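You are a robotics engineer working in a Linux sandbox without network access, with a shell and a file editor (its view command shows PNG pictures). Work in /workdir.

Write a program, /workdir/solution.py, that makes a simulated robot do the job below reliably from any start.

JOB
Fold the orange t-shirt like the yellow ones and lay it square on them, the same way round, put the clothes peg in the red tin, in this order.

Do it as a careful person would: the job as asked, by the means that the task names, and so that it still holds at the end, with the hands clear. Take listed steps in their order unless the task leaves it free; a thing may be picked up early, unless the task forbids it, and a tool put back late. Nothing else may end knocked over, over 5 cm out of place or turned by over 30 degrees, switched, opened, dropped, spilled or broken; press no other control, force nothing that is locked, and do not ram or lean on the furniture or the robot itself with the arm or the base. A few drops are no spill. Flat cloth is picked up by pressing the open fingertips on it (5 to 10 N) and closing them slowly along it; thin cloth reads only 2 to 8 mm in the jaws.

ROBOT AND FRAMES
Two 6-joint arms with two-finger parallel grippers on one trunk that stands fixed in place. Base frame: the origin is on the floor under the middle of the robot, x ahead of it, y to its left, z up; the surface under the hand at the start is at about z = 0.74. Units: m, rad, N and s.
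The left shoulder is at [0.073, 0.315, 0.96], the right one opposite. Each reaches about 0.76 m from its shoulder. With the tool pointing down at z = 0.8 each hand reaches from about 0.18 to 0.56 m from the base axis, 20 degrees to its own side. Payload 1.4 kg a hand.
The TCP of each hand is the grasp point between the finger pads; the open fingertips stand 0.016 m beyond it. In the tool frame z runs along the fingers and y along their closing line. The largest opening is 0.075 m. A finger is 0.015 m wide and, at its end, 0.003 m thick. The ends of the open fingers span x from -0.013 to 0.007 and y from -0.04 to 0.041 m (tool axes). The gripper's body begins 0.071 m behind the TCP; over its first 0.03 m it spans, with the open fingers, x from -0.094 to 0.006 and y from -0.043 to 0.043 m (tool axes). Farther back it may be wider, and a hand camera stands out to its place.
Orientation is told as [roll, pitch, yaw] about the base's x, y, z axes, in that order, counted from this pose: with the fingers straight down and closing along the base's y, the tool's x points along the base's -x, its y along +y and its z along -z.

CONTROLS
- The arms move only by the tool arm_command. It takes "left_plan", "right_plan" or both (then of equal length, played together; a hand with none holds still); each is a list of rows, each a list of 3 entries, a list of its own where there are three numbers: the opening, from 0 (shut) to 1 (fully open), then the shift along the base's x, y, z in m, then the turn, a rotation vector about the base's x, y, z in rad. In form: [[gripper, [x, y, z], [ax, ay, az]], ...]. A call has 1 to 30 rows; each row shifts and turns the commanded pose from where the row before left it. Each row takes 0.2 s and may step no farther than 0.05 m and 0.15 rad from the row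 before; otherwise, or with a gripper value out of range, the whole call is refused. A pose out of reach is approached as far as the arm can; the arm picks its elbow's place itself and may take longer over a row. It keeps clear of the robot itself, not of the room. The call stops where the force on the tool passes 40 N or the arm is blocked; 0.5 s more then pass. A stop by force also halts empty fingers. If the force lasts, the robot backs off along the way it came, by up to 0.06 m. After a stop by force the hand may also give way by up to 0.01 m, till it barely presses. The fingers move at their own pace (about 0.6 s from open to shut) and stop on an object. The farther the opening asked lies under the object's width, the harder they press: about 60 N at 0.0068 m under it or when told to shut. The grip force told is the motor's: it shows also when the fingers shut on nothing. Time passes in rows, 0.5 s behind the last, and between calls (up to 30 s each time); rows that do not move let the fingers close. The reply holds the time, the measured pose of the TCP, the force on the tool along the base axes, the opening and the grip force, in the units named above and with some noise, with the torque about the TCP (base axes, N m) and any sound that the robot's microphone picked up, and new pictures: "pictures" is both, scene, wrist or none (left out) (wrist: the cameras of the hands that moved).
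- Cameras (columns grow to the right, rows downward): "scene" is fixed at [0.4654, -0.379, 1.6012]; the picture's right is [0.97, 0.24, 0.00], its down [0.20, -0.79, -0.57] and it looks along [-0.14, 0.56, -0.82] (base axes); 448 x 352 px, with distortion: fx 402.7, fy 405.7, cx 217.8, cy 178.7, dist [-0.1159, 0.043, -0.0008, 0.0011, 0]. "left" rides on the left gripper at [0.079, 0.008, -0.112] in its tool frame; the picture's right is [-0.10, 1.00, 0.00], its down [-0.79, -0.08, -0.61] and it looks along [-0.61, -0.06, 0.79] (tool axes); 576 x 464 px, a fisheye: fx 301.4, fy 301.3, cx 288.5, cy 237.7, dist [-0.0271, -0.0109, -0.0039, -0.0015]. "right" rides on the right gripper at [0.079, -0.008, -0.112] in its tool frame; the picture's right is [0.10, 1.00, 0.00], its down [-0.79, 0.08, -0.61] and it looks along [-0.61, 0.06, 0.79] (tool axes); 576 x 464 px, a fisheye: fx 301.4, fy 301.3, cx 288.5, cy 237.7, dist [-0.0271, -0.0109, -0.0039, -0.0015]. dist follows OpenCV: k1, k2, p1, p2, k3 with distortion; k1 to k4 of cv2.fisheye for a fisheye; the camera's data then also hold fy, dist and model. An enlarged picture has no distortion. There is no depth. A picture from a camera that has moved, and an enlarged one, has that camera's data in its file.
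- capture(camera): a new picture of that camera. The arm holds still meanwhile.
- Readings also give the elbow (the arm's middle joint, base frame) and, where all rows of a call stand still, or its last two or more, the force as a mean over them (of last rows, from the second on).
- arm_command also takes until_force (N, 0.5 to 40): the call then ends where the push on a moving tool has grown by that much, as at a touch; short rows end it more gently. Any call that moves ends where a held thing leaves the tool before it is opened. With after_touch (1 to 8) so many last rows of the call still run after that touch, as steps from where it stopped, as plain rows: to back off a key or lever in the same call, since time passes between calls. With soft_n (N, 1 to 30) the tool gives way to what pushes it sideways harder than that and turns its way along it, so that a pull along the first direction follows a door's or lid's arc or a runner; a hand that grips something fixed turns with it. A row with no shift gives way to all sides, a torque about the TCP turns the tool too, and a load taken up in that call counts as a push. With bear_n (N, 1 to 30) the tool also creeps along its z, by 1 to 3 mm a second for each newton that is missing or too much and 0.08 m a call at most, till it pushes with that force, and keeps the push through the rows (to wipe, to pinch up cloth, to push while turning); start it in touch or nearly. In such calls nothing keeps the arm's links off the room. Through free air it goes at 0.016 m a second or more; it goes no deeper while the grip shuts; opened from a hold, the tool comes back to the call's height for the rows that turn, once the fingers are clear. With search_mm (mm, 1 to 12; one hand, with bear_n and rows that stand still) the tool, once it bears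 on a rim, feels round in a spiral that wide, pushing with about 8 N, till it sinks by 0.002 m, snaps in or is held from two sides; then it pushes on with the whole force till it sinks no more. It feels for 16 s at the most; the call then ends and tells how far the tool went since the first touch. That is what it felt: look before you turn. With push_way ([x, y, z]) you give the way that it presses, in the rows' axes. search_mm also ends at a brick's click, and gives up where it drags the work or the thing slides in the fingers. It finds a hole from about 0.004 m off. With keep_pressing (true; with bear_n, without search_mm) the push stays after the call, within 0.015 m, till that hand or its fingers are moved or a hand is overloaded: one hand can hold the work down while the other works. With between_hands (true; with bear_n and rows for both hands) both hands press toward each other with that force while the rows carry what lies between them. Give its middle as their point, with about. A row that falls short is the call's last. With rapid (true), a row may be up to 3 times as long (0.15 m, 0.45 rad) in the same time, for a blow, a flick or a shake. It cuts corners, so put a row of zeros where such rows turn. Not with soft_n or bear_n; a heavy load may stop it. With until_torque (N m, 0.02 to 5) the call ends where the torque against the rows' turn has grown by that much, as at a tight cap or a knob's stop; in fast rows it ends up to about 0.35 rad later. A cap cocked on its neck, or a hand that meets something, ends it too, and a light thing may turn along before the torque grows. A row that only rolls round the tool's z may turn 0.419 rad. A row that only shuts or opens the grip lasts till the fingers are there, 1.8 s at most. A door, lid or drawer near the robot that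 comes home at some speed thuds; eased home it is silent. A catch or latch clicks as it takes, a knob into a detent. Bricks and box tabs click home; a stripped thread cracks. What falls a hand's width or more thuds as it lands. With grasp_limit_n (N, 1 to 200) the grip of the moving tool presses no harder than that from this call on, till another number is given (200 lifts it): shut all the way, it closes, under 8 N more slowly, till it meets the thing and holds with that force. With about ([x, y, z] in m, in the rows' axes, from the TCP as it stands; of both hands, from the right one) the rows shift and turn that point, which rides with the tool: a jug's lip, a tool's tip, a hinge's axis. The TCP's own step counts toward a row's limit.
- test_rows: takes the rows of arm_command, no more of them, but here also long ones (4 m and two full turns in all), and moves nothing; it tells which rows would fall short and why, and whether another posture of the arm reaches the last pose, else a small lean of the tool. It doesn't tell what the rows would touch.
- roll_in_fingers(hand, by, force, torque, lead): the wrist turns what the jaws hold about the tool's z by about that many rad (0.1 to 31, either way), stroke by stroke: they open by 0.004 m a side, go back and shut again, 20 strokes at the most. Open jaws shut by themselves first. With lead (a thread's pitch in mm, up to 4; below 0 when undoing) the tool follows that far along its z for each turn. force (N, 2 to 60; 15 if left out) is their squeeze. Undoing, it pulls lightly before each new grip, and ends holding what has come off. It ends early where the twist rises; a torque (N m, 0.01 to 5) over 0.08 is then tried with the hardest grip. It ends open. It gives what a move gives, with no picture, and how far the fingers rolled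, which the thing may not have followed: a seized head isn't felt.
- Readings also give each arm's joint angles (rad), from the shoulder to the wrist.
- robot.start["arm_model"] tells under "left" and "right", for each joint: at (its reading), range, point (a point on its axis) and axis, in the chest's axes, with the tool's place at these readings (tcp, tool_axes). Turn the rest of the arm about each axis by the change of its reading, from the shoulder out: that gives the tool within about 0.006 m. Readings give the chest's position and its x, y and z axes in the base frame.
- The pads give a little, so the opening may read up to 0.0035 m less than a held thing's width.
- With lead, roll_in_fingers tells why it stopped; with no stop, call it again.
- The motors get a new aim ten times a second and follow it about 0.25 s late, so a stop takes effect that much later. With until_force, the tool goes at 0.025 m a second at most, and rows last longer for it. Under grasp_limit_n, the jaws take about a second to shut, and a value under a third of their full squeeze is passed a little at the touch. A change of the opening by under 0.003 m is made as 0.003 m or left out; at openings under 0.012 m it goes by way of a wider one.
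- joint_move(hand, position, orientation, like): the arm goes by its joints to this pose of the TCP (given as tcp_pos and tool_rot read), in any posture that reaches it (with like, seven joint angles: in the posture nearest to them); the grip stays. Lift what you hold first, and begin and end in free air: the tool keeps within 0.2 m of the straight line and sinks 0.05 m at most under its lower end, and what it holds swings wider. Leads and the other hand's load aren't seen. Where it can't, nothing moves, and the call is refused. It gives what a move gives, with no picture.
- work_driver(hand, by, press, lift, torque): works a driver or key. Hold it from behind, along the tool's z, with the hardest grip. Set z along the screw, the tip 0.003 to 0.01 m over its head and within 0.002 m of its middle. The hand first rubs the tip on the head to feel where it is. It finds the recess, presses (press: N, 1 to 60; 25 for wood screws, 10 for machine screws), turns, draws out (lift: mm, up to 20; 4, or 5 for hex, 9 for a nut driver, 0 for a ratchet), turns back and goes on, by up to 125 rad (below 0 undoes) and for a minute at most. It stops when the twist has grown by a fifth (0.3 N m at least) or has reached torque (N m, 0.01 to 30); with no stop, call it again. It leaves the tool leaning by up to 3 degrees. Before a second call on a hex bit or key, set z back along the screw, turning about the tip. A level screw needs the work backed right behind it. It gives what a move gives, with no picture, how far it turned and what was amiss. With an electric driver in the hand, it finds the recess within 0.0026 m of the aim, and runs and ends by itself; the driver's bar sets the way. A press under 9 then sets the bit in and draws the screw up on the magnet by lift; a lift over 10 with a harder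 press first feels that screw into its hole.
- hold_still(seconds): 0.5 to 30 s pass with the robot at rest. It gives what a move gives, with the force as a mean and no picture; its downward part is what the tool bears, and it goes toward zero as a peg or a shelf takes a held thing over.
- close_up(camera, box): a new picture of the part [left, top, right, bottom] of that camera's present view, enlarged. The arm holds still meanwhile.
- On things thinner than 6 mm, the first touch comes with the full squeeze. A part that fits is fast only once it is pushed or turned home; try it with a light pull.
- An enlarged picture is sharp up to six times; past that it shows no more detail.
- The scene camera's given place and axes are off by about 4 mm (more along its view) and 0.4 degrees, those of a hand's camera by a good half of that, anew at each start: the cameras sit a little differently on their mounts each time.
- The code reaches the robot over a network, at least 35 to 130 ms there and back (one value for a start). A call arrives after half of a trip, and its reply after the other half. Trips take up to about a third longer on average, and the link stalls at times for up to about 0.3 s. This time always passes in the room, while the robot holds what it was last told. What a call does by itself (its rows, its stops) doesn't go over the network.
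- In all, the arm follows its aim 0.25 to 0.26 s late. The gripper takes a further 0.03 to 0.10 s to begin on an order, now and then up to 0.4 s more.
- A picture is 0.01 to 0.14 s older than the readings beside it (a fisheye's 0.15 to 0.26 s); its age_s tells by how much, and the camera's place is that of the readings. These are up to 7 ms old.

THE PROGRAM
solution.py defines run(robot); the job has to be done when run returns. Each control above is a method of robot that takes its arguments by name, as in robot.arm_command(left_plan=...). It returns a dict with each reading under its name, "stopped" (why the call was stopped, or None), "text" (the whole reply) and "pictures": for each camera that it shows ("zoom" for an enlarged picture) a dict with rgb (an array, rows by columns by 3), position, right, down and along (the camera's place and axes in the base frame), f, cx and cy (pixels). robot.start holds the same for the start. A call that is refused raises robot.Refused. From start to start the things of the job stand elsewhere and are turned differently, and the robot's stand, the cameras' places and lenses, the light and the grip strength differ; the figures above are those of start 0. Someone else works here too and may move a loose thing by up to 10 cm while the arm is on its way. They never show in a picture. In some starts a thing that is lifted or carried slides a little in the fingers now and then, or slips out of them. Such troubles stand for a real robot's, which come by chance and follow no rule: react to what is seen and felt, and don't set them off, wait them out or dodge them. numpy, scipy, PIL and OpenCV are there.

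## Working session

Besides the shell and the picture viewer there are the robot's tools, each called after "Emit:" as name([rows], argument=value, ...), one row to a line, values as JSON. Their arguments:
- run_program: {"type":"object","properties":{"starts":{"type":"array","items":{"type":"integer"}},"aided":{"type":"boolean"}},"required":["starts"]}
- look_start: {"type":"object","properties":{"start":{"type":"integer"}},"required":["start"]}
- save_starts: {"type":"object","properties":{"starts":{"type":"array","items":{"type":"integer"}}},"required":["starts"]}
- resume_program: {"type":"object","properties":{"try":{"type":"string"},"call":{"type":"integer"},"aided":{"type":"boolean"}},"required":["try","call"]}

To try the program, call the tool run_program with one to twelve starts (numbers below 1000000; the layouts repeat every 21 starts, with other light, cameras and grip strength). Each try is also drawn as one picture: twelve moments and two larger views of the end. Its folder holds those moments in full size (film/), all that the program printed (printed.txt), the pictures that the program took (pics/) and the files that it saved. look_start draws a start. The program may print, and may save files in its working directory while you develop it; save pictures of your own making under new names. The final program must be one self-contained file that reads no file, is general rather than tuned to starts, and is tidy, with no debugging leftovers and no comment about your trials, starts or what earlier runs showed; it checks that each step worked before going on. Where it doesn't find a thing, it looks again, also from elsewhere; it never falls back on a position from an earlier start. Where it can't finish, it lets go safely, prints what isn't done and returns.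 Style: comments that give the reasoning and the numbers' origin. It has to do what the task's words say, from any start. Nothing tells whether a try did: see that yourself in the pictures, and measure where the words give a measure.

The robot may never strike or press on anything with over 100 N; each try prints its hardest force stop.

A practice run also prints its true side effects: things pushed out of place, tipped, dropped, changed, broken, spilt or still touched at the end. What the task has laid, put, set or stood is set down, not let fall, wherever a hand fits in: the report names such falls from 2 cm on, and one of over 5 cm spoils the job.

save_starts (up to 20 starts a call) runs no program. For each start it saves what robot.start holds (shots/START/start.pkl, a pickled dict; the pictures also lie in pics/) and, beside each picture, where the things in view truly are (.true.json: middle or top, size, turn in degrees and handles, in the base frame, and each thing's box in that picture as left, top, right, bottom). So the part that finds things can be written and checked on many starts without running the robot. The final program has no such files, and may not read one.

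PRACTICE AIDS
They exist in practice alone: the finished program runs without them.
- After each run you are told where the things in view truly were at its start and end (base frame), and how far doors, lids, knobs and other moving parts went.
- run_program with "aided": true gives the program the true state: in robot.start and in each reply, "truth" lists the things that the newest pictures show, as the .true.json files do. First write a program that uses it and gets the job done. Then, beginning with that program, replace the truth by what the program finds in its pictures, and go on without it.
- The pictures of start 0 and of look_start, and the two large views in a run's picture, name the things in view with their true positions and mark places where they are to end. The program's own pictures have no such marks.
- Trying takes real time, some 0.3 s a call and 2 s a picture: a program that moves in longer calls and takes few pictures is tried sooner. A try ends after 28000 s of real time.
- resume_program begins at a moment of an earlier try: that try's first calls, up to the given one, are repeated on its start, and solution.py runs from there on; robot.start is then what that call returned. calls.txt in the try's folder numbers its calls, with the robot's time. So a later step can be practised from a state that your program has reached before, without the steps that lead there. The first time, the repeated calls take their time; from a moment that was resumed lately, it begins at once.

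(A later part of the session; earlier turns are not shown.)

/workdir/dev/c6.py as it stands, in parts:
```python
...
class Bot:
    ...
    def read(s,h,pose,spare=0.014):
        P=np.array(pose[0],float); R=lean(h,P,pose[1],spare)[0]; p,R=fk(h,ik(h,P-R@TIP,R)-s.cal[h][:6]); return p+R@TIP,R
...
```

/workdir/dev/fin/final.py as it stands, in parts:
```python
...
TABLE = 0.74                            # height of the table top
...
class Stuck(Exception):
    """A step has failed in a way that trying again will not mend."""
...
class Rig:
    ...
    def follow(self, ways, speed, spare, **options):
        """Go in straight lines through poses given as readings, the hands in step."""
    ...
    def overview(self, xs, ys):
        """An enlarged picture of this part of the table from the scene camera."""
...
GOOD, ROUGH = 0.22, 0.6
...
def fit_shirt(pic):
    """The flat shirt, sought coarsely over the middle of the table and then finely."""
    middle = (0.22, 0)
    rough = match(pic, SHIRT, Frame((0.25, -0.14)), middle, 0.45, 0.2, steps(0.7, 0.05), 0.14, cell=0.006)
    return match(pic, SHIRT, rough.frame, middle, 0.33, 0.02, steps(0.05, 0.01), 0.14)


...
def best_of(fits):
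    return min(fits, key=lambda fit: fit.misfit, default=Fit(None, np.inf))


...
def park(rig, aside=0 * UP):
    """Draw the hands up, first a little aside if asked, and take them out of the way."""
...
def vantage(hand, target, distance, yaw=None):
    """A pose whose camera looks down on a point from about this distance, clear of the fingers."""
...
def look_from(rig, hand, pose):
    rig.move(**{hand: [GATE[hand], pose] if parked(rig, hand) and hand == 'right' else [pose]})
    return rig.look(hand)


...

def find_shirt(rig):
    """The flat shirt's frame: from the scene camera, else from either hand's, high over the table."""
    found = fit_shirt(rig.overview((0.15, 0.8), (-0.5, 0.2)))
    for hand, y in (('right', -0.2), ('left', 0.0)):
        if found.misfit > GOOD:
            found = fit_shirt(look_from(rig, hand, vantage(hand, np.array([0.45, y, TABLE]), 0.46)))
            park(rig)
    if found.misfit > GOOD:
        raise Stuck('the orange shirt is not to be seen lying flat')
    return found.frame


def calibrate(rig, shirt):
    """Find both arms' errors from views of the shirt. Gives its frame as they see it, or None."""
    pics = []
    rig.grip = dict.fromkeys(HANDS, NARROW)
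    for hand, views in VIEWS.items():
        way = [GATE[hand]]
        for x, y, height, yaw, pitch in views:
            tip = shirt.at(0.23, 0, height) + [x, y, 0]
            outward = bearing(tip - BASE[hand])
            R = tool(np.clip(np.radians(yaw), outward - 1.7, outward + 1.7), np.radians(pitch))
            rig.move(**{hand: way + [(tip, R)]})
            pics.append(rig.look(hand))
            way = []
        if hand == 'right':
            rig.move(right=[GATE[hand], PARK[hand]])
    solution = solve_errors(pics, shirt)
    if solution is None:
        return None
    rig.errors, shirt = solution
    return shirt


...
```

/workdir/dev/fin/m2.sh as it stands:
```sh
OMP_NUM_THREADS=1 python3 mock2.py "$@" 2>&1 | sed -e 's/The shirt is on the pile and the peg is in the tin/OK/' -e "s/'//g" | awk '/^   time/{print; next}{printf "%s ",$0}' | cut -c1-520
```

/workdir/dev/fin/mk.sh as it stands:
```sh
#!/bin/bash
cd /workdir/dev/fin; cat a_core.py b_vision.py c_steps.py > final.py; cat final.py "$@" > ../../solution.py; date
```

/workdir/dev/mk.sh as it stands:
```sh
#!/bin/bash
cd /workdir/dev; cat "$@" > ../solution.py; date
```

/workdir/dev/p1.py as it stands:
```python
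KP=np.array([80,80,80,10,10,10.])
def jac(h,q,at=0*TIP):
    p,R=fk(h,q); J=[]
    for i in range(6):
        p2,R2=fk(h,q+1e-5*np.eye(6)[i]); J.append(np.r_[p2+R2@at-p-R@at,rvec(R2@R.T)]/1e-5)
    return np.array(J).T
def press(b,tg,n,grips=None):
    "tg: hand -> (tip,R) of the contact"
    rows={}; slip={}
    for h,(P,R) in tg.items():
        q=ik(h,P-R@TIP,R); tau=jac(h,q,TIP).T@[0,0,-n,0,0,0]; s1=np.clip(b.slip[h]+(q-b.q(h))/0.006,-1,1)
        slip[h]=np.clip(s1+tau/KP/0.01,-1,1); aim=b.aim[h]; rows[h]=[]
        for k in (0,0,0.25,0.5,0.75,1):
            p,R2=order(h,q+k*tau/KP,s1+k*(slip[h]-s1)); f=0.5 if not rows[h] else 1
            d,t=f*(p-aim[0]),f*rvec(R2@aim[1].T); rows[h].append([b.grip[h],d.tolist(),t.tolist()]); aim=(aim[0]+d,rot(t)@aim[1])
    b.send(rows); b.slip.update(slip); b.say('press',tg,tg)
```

```bash
cd /workdir/dev/fin; cat b_vision.py
```

```text
# --------------------------------------------------------------------------------------- seeing

def project(pic, points):
    """Pixels (column, row) of points in the base frame; far outside for what is out of view."""
    x, y, z = ((points - pic['position']) @ pic[axis] for axis in AXES)
    if pic.get('model') == 'fisheye':
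        radius = np.maximum(np.hypot(x, y), 1e-9)
        angle = np.arctan2(radius, z)
        seen = angle < 1.15     # the rim of the fisheye's image circle
        scale = angle * (1 + sum(k * angle ** (2 * i + 2) for i, k in enumerate(pic['dist']))) / radius
        u, v = x * scale, y * scale
    else:
        seen = z > 0.01
        u, v = x / np.maximum(z, 0.01), y / np.maximum(z, 0.01)
        if pic.get('model') == 'radial':
            k1, k2, p1, p2, k3 = pic['dist']
            r2 = u * u + v * v
            seen &= r2 < 1.2    # farther out the polynomial folds back into the picture
            gain = 1 + k1 * r2 + k2 * r2 ** 2 + k3 * r2 ** 3
            u, v = (u * gain + 2 * p1 * u * v + p2 * (r2 + 2 * u * u),
                    v * gain + 2 * p2 * u * v + p1 * (r2 + 2 * v * v))
    pixels = np.stack([pic['f'] * u + pic['cx'], pic.get('fy', pic['f']) * v + pic['cy']], -1)
    return np.where(seen[..., None], pixels, -1e4)


def fisheye_rays(pic):
    """The direction in which each pixel of a hand's picture looks, in the camera's own axes."""
    row, column = np.indices(pic['rgb'].shape[:2])
    x, y = (column - pic['cx']) / pic['f'], (row - pic['cy']) / pic['fy']
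    angle = radius = np.maximum(np.hypot(x, y), 1e-9)
    for _ in range(6):
        angle = radius / (1 + sum(k * angle ** (2 * i + 2) for i, k in enumerate(pic['dist'])))
    return np.stack([x * np.sin(angle) / radius, y * np.sin(angle) / radius, np.cos(angle)], -1)


def plan_view(pic, frame, height, us, vs, cell=0.002):
    """The picture as seen from straight above, true for things at this height over the table.

    Gives the colours (black where out of view) and each cell's u and v in the frame.
    """
    u, v = np.meshgrid(np.arange(*us, cell), np.arange(*vs, cell), indexing='ij')
    pixels = project(pic, frame.at(u[..., None], v[..., None], height)).astype(np.float32)
    return cv2.remap(pic['rgb'], pixels[..., 0], pixels[..., 1], cv2.INTER_LINEAR), u, v


def table_grey(pic):
    """The colour of the bare table. Judging colours against it cancels light and colour cast."""
    rgb = plan_view(pic, Frame((0, 0)), 0, (0.22, 0.78), (-0.45, 0.43), 0.01)[0].reshape(-1, 3)
    dull = rgb[(np.ptp(rgb, axis=1) < 0.33 * rgb.max(1)) & (rgb.max(1) > 50)]
    return np.median(dull, 0) if len(dull) else np.full(3, 128.0)


def tones(pic, rgb):
    """Hue in degrees (red is 0), saturation, brightness (the table's is 1) and glare of colours.

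    Glare is where red is overexposed, which makes a warm colour read yellower, paler and darker.
    """
    hsv = cv2.cvtColor((rgb / pic['grey']).astype(np.float32), cv2.COLOR_RGB2HSV)
    return (hsv[..., 0] + 60) % 360 - 60, hsv[..., 1], hsv[..., 2], rgb[..., 0] > 245


def largest(mask):
    """The largest patch of a mask, without specks and with its holes (prints, seams) filled."""
    labels, count = ndimage.label(ndimage.binary_opening(mask))
    if not count:
        return np.zeros_like(mask)
    return ndimage.binary_fill_holes(labels == 1 + np.argmax(np.bincount(labels.ravel())[1:]))


# The limits of the colours enclose each thing's tones, in light and in shade, for all three cameras.

def orange(hue, sat, light, glare):
    return (hue > 14) & (hue < 38 + 8 * glare) & (sat > 0.27 - 0.05 * glare) & (light > 0.6)


def yellow_top(hue, sat, light, glare):
    """Yellow that faces the sky: the pile's sides are darker, and would widen its outline."""
    mask = (hue > 37) & (hue < 75 + 15 * glare) & (sat > 0.16 - 0.06 * glare) & (light > 0.9)
    patch = largest(mask)
    if not patch.any():
        return patch
    return ndimage.binary_opening(mask & (light > 0.8 * np.percentile(light[patch], 70)), iterations=2)


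def wood(hue, sat, light, glare):
    """Being the brightest thing on the table, wood in glare can be plain white."""
    return (glare | (hue > 22) & (hue < 44) & (sat > 0.15)) & (sat < 0.45) & (light > 1.05)


def red(hue, sat, light, glare):
    return (hue > -18) & (hue < 14) & (sat > 0.35)


def mirrored(half):
    return np.array(half + [(u, -v) for u, v in half[-2:0:-1]])


# Outlines and sizes are measured on the things themselves. A garment's u points to its collar; the
# flat shirt's origin is the middle of its hem, the pile's its centre.
Garment = namedtuple('Garment', 'colour height outline')
SHIRT = Garment(orange, 0.003, mirrored([(0, 0), (0, 0.167), (0.266, 0.167), (0.248, 0.203), (0.343, 0.26),
                                         (0.412, 0.147), (0.453, 0.054), (0.439, 0)]))
PILE = Garment(yellow_top, 0.04, mirrored([(-0.108, 0), (-0.108, 0.075), (-0.096, 0.087), (0.085, 0.087),
                                           (0.097, 0.075), (0.108, 0.054), (0.098, 0.03), (0.098, 0)]))
PILE_SIZE, PILE_TOP = np.array([0.229, 0.189]), 0.042
Box = namedtuple('Box', 'colour length width height')
PEG = Box(wood, 0.084, 0.017, 0.015)
TIN = Box(red, 0.14, 0.10, 0.04)

# misfit is about 0.1 for a thing in plain view. Up to GOOD its place can be worked with; up to
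# ROUGH it is partly hidden, and tells only where to look next.
Fit = namedtuple('Fit', 'frame misfit')
GOOD, ROUGH = 0.22, 0.6


def match(pic, garment, guess, centre, radius, shift, turns, area, cell=0.002, pull=0.0):
    """Slide and turn a garment's outline, within a radius round a point of it, onto the picture.

    Its colour counts for a place and any other against it; dark cells may be the arm in front of
    it, and count for neither. pull favours the guess along edges that fix nothing. The misfit is
    what lies on the wrong side of the outline, plus what is lacking of the area that should show.
    """
    half, slide = int(radius / cell), int(shift / cell)
    shape = np.zeros((2 * (half + slide) + 1,) * 2, np.float32)
    corners = (garment.outline - centre)[:, ::-1] / cell + half + slide
    cv2.fillPoly(shape, [(corners * 16).round().astype(np.int32)], 1, shift=4)
    offsets = np.arange(-slide, slide + 1) * cell
    span = (-half * cell, (half + 0.5) * cell)
    best_score, best = -np.inf, None
    for turn in turns:
        frame = guess.moved(*centre, turn)
        rgb, u, v = plan_view(pic, frame, garment.height, span, span, cell)
        hue, sat, light, glare = tones(pic, rgb)
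        votes = np.where(garment.colour(hue, sat, light, glare), 1.0, -1.0 * (light > 0.5))
        votes = (votes * (np.hypot(u, v) < radius) * cell ** 2).astype(np.float32)
        scores = cv2.matchTemplate(shape, votes, cv2.TM_CCORR)
        scores = scores - pull * (offsets[:, None] ** 2 + offsets ** 2 + (radius * turn) ** 2)
        i, j = np.unravel_index(scores.argmax(), scores.shape)
        if scores[i, j] > best_score:
            inside = shape[i:i + 2 * half + 1, j:j + 2 * half + 1] > 0
            wrong = abs(votes[inside == (votes < 0)]).sum()
            lacking = max(0.0, area - votes[inside & (votes > 0)].sum())
            found = frame.moved(-offsets[i] - centre[0], -offsets[j] - centre[1])
            best_score, best = scores[i, j], Fit(found, (wrong + lacking) / area)
    return best


def fit_shirt(pic):
    """The flat shirt, sought coarsely over the middle of the table and then finely."""
    middle = (0.22, 0)
    rough = match(pic, SHIRT, Frame((0.25, -0.14)), middle, 0.45, 0.2, steps(0.7, 0.05), 0.14, cell=0.006)
    return match(pic, SHIRT, rough.frame, middle, 0.33, 0.02, steps(0.05, 0.01), 0.14)


def fit_pile(pic, near):
    """The top of the yellow pile, sought coarsely round a place and then finely."""
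    rough = match(pic, PILE, Frame(near.origin), (0, 0), 0.3, 0.16, steps(0.6, 0.1), 0.033, cell=0.006)
    return match(pic, PILE, rough.frame, (0, 0), 0.17, 0.02, steps(0.1, 0.01), 0.033)


def footprint(pic, box, near, radius):
    """Where things of a box's colour and height stand, in 1 mm cells round a place, with u and v.

    An upright convex thing covers its footprint both in the plan view of the table and in that of
    its top, and nothing else in both, however slanting the camera's view.
    """
    mask, span = True, (-radius, radius)
    for height in (0, box.height):
        rgb, u, v = plan_view(pic, near, height, span, span, 0.001)
        patches = ndimage.binary_closing(ndimage.binary_opening(box.colour(*tones(pic, rgb))), iterations=3)
        mask = mask & ndimage.binary_fill_holes(patches)
    return mask, u, v


def box_fits(pic, box, near, radius):
    """The patches of a box's colour on the table; 0.12 m of difference in size is a misfit of 1."""
    mask = footprint(pic, box, near, radius)[0].astype(np.uint8)
    for contour in cv2.findContours(mask, cv2.RETR_EXTERNAL, cv2.CHAIN_APPROX_SIMPLE)[0]:
        cells = cv2.boxPoints(cv2.minAreaRect(contour)) * 0.001 - radius
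        corners = near.at(cells[:, 1:], cells[:, :1])
        short, long = sorted((corners[1] - corners[0], corners[2] - corners[1]), key=level_length)
        misfit = np.hypot(level_length(long) - box.length, level_length(short) - box.width) / 0.12
        x, y, _ = corners.mean(0)
        if misfit < ROUGH and x < 0.79 and y < 0.49:    # beyond that is the railing
            yield Fit(Frame((x, y), bearing(long)), misfit)


def best_of(fits):
    return min(fits, key=lambda fit: fit.misfit, default=Fit(None, np.inf))


def fit_tin(pic, near, radius=0.2):
    return best_of(box_fits(pic, TIN, near, radius))


def fit_peg(pic, near, radius=0.2):
    def between_slats(frame):
        """The bright gaps of the railing can pass for a peg; being upright, they point at the camera."""
        sight = frame.origin - pic['position']
        at_edge = frame.origin[0] > 0.75 or frame.origin[1] > 0.43
        return at_edge and abs(sight @ frame.v) < 0.35 * abs(sight @ frame.u)

    def on_bare_table(frame):
        """Unlike a pale corner of something larger, the peg has darker grey on most sides."""
        rgb, u, v = plan_view(pic, frame, PEG.height, (-0.07, 0.07), (-0.045, 0.045), 0.001)
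        hue, sat, light, glare = tones(pic, rgb)
        own = wood(hue, sat, light, glare) & (abs(u) < 0.05) & (abs(v) < PEG.width / 2)
        if not own.any():
            return False
        bare = (sat < 0.2) & (light > 0.45) & (light < 0.85 * np.median(light[own]))
        return bare[(abs(u) > 0.055) | (abs(v) > 0.022)].mean() > 0.55

    fits = box_fits(pic, PEG, near, radius)
    return best_of(fit for fit in fits if not between_slats(fit.frame) and on_bare_table(fit.frame))


def edge_line(mask, along, across, span, end):
    """The straight line, across as a function of along, on the low (end 0) or high (-1) side of a mask."""
    rows = np.flatnonzero((along[:, 0] > span[0]) & (along[:, 0] < span[1]) & mask.any(1))
    if len(rows) < 10:
        return None
    a = along[rows, 0]
    b = np.array([across[row, mask[row]][end] for row in rows]) + (0.001 if end else -0.001)   # half a cell
    weights = np.ones(len(rows))
    for _ in range(6):
        line = np.poly1d(np.polyfit(a, b, 1, w=weights))
        weights = 1 / np.hypot(1, (b - line(a)) / 0.003)    # bulges of over 3 mm count less
    return line


def fit_strip(pic, guess):
    """Frame (from the middle of the hem), length and width of the shirt with its sides folded under."""
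    rgb, u, v = plan_view(pic, guess, 0.006, (-0.06, 0.52), (-0.2, 0.2))
    mask = largest(orange(*tones(pic, rgb)))
    right, left = (edge_line(mask, u, v, (0.03, 0.4), end) for end in (0, -1))
    if right is None:
        return None
    hem = edge_line(mask.T, v.T, u.T, (right(0) + 0.02, left(0) - 0.02), 0)
    if hem is None:
        return None
    middle = (right + left) / 2
    start = hem(middle(0))
    return guess.moved(start, middle(0), np.arctan(middle[1])), u[mask].max() - start, (left - right)(0.22)


def lies_square(pic, pile):
    """Whether the folded shirt has the pile's size and lies on its edges."""
    rgb, u, v = plan_view(pic, pile, PILE_TOP + 0.015, (-0.2, 0.2), (-0.2, 0.2))
    # What is under 3 cm wide is left out: the peg, seen against the shirt's edge, has much its colour.
    mask = largest(ndimage.binary_opening(largest(orange(*tones(pic, rgb))), np.ones((15, 15))))
    if not mask.any():
        return False
    # The 1st and 99th percentiles pass over small bulges; they span 98 % of a rectangle.
    edges = np.percentile([u[mask], v[mask]], [1, 99], axis=1) / 0.98
    misses = np.r_[edges[0] + PILE_SIZE / 2, edges[1] - PILE_SIZE / 2, edges[1] - edges[0] - PILE_SIZE]
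    return abs(misses).max() < 0.025 + 0.01     # the job's limit, and what the measure may be off by


def peg_in_tin(pic, tin):
    """Whether the peg shows through the tin's opening, with no part of it out over the rim."""
    rgb, u, v = plan_view(pic, tin, TIN.height, (-0.11, 0.11), (-0.09, 0.09), 0.001)
    hue, sat, light, glare = tones(pic, rgb)
    # Inside the tin the wood may lie in shade, and is tinged by the red walls.
    mask = (hue > 18) & (hue < 60) & (sat > 0.15) & (light > 0.8) | glare & (sat < 0.2)
    labels = ndimage.label(ndimage.binary_opening(mask))[0]
    within = (abs(u) < TIN.length / 2) & (abs(v) < TIN.width / 2)
    inside = np.bincount(labels[within], minlength=labels.max() + 1)[1:] * 1e-6
    whole = np.bincount(labels.ravel())[1:] * 1e-6
    # The near wall may hide most of the peg.
    return ((inside > 0.25 * PEG.length * PEG.width) & (inside > 0.95 * whole)).any()


# ---------------------------------------------------------------------------------- calibration

# The usual size of the errors, in the order of corrected(). The joints' add up to the 2 to 6 degrees
# by which a hand is off, most of it in the soft wrist; the mount's are 2 mm and a quarter degree.
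USUAL_ERRORS = np.r_[np.radians([0.45, 0.7, 0.8, 1.3, 1.3, 2.3]), [0.002] * 3, [0.004] * 3]


def shirt_edge_rays(pic):
    """Rays, in the camera's axes, to where a hand's picture shows the shirt's edge on the table."""
    own = fisheye_rays(pic)
    rays = own @ np.array([pic[axis] for axis in AXES])
    rgb = cv2.GaussianBlur(pic['rgb'], (0, 0), 0.8)
    # Edges made by the fingers, the gripper's body or the black corners are not the shirt's. They
    # are found where each ray passes the plane of the fingers' near side, 11 mm off their middle.
    tcp, R = forward(pic['hand'], pic['q'])
    lens, in_tool = (pic['position'] - tcp) @ R - TIP, rays @ R
    _, y, z = np.moveaxis(lens + in_tool * (0.011 - lens[0]) / np.minimum(in_tool[..., :1], -1e-3), -1, 0)
    behind_tips = z < 0.008
    hidden = behind_tips & (abs(y) < pic['width'] / 2 + 0.012 - 0.4 * z) | (z < -0.05) | (rgb.max(2) < 12)
    mask = ndimage.binary_fill_holes(largest(orange(*tones(pic, rgb)) & ~hidden) | hidden & behind_tips)
    edge = mask & ~ndimage.binary_erosion(mask, border_value=1)
    edge &= ~ndimage.binary_dilation(hidden, iterations=6)
    return own[edge & (rays[..., 2] < -0.4)][::6]   # flatter rays tell little about places on the table


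def outline_distance(points, outline):
    sides, offsets = np.roll(outline, -1, 0) - outline, points[:, None] - outline
    share = np.clip((offsets * sides).sum(2) / (sides * sides).sum(1), 0, 1)
    return np.linalg.norm(offsets - share[..., None] * sides, axis=2).min(1)


def solve_errors(pics, guess):
    """Both arms' errors and the shirt's frame that put its edges, in all pictures, on its outline.

    None if the pictures do not agree on one, as when the shirt has been moved between them.
    """
    views = [(pic, rays) for pic in pics for rays in [shirt_edge_rays(pic)] if len(rays) > 15]

    def unpack(x):
        errors = {'left': x[:12] * USUAL_ERRORS, 'right': x[12:24] * USUAL_ERRORS}
        return errors, guess.moved(0.01 * x[24], 0.01 * x[25], 0.02 * x[26])    # the guess's usual errors

    def misses(x):
        """For each view, how far its rays pass from the outline, in units of 1 mm and one pixel."""
        errors, shirt = unpack(x)
        for pic, own in views:
            pic = corrected(pic, errors[pic['hand']])
            rays = own @ np.array([pic[axis] for axis in AXES])
            steep = np.maximum(-rays[:, 2], 0.1)
            lengths = (pic['position'][2] - TABLE - SHIRT.height) / steep
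            points = shirt.of(pic['position'] + lengths[:, None] * rays).T
            yield outline_distance(points, SHIRT.outline) * steep / np.hypot(0.001, 0.0025 * lengths)

    def residuals(x, outlier):
        # Neighbouring rays err alike, so a view weighs only as much as 15 independent ones.
        return np.concatenate([x] + [outlier * np.sqrt(np.log1p((miss / outlier) ** 2) * 15 / len(miss))
                                     for miss in misses(x)])

    x = np.zeros(27)
    for outlier in (20, 6, 2):  # ever stricter, so that a rough start still finds the outline
        x = least_squares(residuals, x, args=(outlier,), max_nfev=25).x
    agreeing = [pic['hand'] for (pic, _), miss in zip(views, misses(x)) if np.median(miss) < 3]
    return unpack(x) if all(agreeing.count(hand) >= 4 for hand in HANDS) else None
```

```bash
cd /workdir; ls runs | grep 042; ls runs/042_start536 runs/042_start536/pics | head -80; head -20 runs/042_start536/calls.txt; ls dev/fin
```

```text
042_start532
042_start533
042_start534
042_start535
042_start536
042_start537
042_start538
042_start539
042_start540
042_start541
042_start542
042_start543
runs/042_start536:
calls.txt
film
film.png
pics
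printed.txt
solution.py

runs/042_start536/pics:
000_left.json
000_left.png
000_right.json
000_right.png
000_scene.json
000_scene.png
002_zoom.json
002_zoom.png
006_right.json
006_right.png
011_left.json
011_left.png
017_right.json
017_right.png
020_right.json
020_right.png
024_right.json
024_right.png
027_right.json
027_right.png
031_right.json
031_right.png
037_left.json
037_left.png
040_left.json
040_left.png
044_left.json
044_left.png
047_left.json
047_left.png
051_left.json
051_left.png
055_left.json
055_left.png
065_right.json
065_right.png
080_zoom.json
080_zoom.png
083_left.json
083_left.png
087_right.json
087_right.png
098_zoom.json
098_zoom.png
115_left.json
115_left.png
116_zoom.json
116_zoom.png
119_left.json
119_left.png
120_zoom.json
120_zoom.png
124_left.json
124_left.png
127_left.json
127_left.png
137_left.json
137_left.png
142_zoom.json
142_zoom.png
145_left.json
145_left.png
1 2.6 s arm_command
2 2.7 s close_up
3 6.4 s arm_command
4 7.7 s hold_still
5 7.8 s capture
6 12.4 s arm_command
7 16.0 s arm_command
8 17.2 s hold_still
9 17.3 s capture
10 22.3 s arm_command
11 26.7 s arm_command
12 28.0 s hold_still
13 28.1 s capture
14 30.9 s arm_command
15 32.2 s hold_still
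16 32.2 s capture
17 34.1 s arm_command
18 35.4 s hold_still
19 35.5 s capture
20 37.7 s arm_command
a_core.py
b_vision.py
b_vision_run39.py
c_steps.py
c_steps_run31.py
c_steps_run35.py
c_steps_run37.py
c_steps_run39.py
c_steps_run41.py
c_steps_run42.py
cand.pkl
expo.pkl
final.py
final_peg.pkl
final_run37.py
final_run39.py
final_run41.py
final_run42.py
m2.sh
mk.sh
mock2.py
nk.py
old_final.py
old_final_peg.pkl
p1.py
q1.py
q2.py
q3.py
q4.py
q5.py
q6.py
r1.py
r2.py
r3.py
s1.py
s1a.txt
s1b.txt
t1.py
t10.py
t11.py
t12.py
t13.py
t14.py
t2.py
t3.py
t4.py
t5.py
t6.py
t7.py
t8.py
t9.py
v1.py
v2.py
v3.py
v4.py
v5.py
v6.py
v7.py
v8.py
v9.py
w1.py
w12.py
w13.py
w2.py
x1.py
```

View /workdir/runs/042_start536/pics/002_zoom.png

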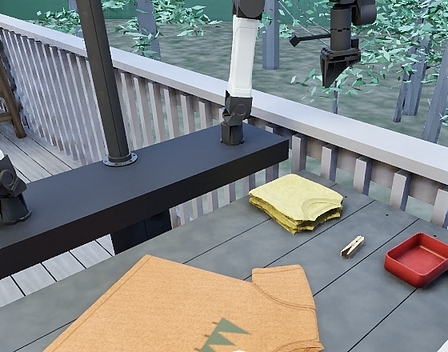

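```bash
cd /workdir/dev/fin; cat v9.py | head -50; cat p1.py; cat nk.py
```

```text
import sys,pickle,glob; sys.path.insert(0,'..')
from base import loadpic,save
from final import *
ims=[]
for d in sorted(glob.glob(f'/workdir/runs/{sys.argv[1]}_start*')):
    K=dict(pickle.load(open(d+'/kept.pkl','rb'))); F=Frame(*K['lies_square'][0][1]['frame'])
    p=loadpic(sorted(glob.glob(d+'/pics/*zoom.png'))[-1][:-4]) if 0 else loadpic(sorted(glob.glob(d+'/pics/*scene.png'))[-1][:-4])
    c=project(p,F.at(0,0,0.04)); M=np.array([[3.2,0,200-3.2*c[0]],[0,3.2,200-3.2*c[1]]])
    im=cv2.warpAffine(p['rgb'],M,(400,400),flags=cv2.INTER_CUBIC); cv2.putText(im,d[-3:],(3,14),0,0.5,(255,255,255),1); ims.append(im)
ims+=[ims[0]*0]*(12-len(ims))
save('../o.png',np.vstack([np.hstack(ims[i:i+4]) for i in (0,4,8)]))
"p1.py RUN: packet against pile, from a plain run's own pictures (same pose before and after)"
import sys,glob,os; sys.path.insert(0,'..')
from base import loadpic,save
from final import *
from q4 import sunpos
ims=[]
for d in sorted(glob.glob(f'/workdir/runs/{sys.argv[1]}_start*')):
    P=sorted(glob.glob(d+'/pics/*.png')); z=[i for i,p in enumerate(P) if 'zoom' in p]
    calls=open(d+'/calls.txt').read()
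    def L(p):
        pic=loadpic(p[:-4]); pic['grey']=table_grey(pic); return pic
    k=[i for i in z if 'right' in P[i-1] and i>10]      # zooms that follow a right-hand picture: pile, then pile again
    before=[p for p in P[k[-2]:k[-1]] if 'left' in p][-1]; after=[p for p in P[k[-1]:] if 'left' in p][0]
    a,b=L(before),L(after); F=fit_pile(a,Frame((0.32,0.32))).frame
    M,U,V,S=sunpos(b,F,0.057,(-0.17,0.17),(-0.17,0.17),(-0.05,0.07))
    e=lambda m,X:np.percentile(X[m],[0.3,99.7])*1e3
    cu=e(M,U); cv=e(M,V); band=lambda lo,hi:e(M&(U>lo)&(U<hi),V)
    far,near=band(0.04,0.085),band(-0.08,-0.035)
    print(d[-3:],'u %5.0f %4.0f len %4.0f | v %5.0f %4.0f width %4.0f | far %5.0f %4.0f near %5.0f %4.0f | sun %4.0f | cam shift %.0f'%(*cu,np.ptp(cu),*cv,np.ptp(cv),*far,*near,V[S].mean()*1e3,np.linalg.norm(a['position']-b['position'])*1e3))
    rgb=plan_view(b,F,0.057,(-0.17,0.17),(-0.14,0.14),0.001)[0][::-1,::-1].copy()
    cv2.rectangle(rgb,(140-95,170-115),(140+95,170+115),(0,255,255),1); cv2.putText(rgb,d[-3:],(3,14),0,0.5,(255,255,255),1); ims.append(rgb)
ims+=[ims[0]*0]*(12-len(ims))
save('../o.png',np.vstack([np.hstack(ims[:6]),np.hstack(ims[6:])]))
import numpy as np
def show(D):
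    R=[]
    for k,(m,n,p,y) in D.items():
        a=np.radians(y+90);u=np.array([np.cos(a),np.sin(a)]);v=np.array([-u[1],u[0]])
        m=np.array(m)-p;n=np.array(n)-p
        r=[m@u*1e3,m@v*1e3,n@u*1e3,n@v*1e3,(n-m)@v*1e3];R.append(r)
        print(k,'centre u %5.0f v %5.0f | neck u %5.0f v %5.0f | neck-centre v %5.0f'%tuple(r))
    R=np.array(R);print(R.mean(0).round(1),R.std(0).round(1))
```

```bash
cd /workdir/dev/fin; python3 - <<'E'
s=open('c_steps.py').read()
old=s[s.index('def find_shirt(rig):'):s.index('def calibrate(rig, shirt):')]
new='''def find_shirt(rig):
    """The flat shirt's frame: from the scene camera, else from either hand's, high over the table."""
    found = fit_shirt(rig.overview((0.15, 0.8), (-0.5, 0.2)))
    for hand, x, y in (('left', 0.45, 0.0), ('right', 0.33, -0.2)):
        if found.misfit > GOOD:
            pic = look_from(rig, hand, vantage(hand, np.array([x, y, TABLE]), 0.46))
            found = best_of([found, fit_shirt(pic)])
            park(rig)
    # A shirt that is partly out of view is placed well enough for the closer looks that follow.
    if found.misfit > ROUGH:
        raise Stuck('the orange shirt is not to be seen lying flat')
    return found.frame


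'''
open('c_steps.py','w').write(s.replace(old,new))
E
./mk.sh; awk 'length>110' final.py; grep -c "pickle\|truth" ../../solution.py; cmp final.py ../../solution.py && echo plain; bash m2.sh 0,14 2>&1 | tail -8; grep -n "^TAUT" -A24 c_steps.py
```

```text
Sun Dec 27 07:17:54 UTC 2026
0
plain
0 : TIGHT pinch:837 {arms: 14}; TIGHT pinch:838 {arms: 14}; TIGHT pinch:842 {arms: 15}; TIGHT lift_strip:1085 {arms: 17}; TIGHT lay_strip:1105 {left: 14}; OK.    time 160 calls 108
14 : TIGHT pinch:840 {left: 19}; TIGHT pinch:842 {left: 19}; TIGHT pinch:837 {arms: 14}; TIGHT pinch:838 {arms: 14}; TIGHT pinch:842 {arms: 15}; TIGHT lift_strip:1085 {arms: 17}; TIGHT lay_strip:1102 {left: 5, right: 9}; TIGHT lay_strip:1104 {left: 5, right: 9}; TIGHT lay_strip:1105 {left: 1, right: 17}; OK.    time 160 calls 108
283:TAUT = 0.004    # by this each hand moves out from its pinch, so that the fold stays straight
284-# The pinches lie this far to the left of the strip's middle. The right one then holds the outer
285-# flap, the shirt's right side, nearer to its free edge, so that its sleeve does not swing out.
286-OFF_MIDDLE = 0.01
287-
288-
289-def strip_pair(frame, u, v, height, left_tilt, right_tilt, roll=0):
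290-    """Poses for both hands, v to either side of a frame's line, with the jaws closing along it.
291-
292-    The fingers lean in by the tilts, which keeps the hands' bodies apart. Where reach or the plate
293-    demand it, a hand twists toward the line's direction, rolls about the fold or (the right one)
294-    leans in more, as little as will do. Angles are in degrees.
295-    """
296-    poses = []
297-    for hand, side, tilt in (('left', 1, left_tilt), ('right', -1, right_tilt)):
298-        tip = frame.at(u, side * v, height)
299-        more = np.arange(0, 31, 2) if hand == 'right' else [0]
300-        twists, rolls, tilts = np.radians(combinations(np.arange(-10, 71, 2), np.arange(-20, 31, 2.5), more))
301-        options = (rot(np.outer(np.radians(roll) + rolls, frame.v))
302-                   @ rot(np.outer(frame.angle - side * (np.pi / 2 - twists), UP))
303-                   @ rot(np.outer(np.radians(tilt) + tilts, [0, -1, 0])) @ DOWN)
304-        cost = (twists ** 2 + 0.4 * rolls ** 2 + 0.6 * tilts ** 2 + 1e3 * strain(hand, tip, options, 0.016)
305-                + 100 * np.maximum(0, 0.02 + clash(tip, options, hand_points(0), [PLATE])))
306-        poses.append((tip, options[np.argmin(cost)]))
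307-    return poses
```

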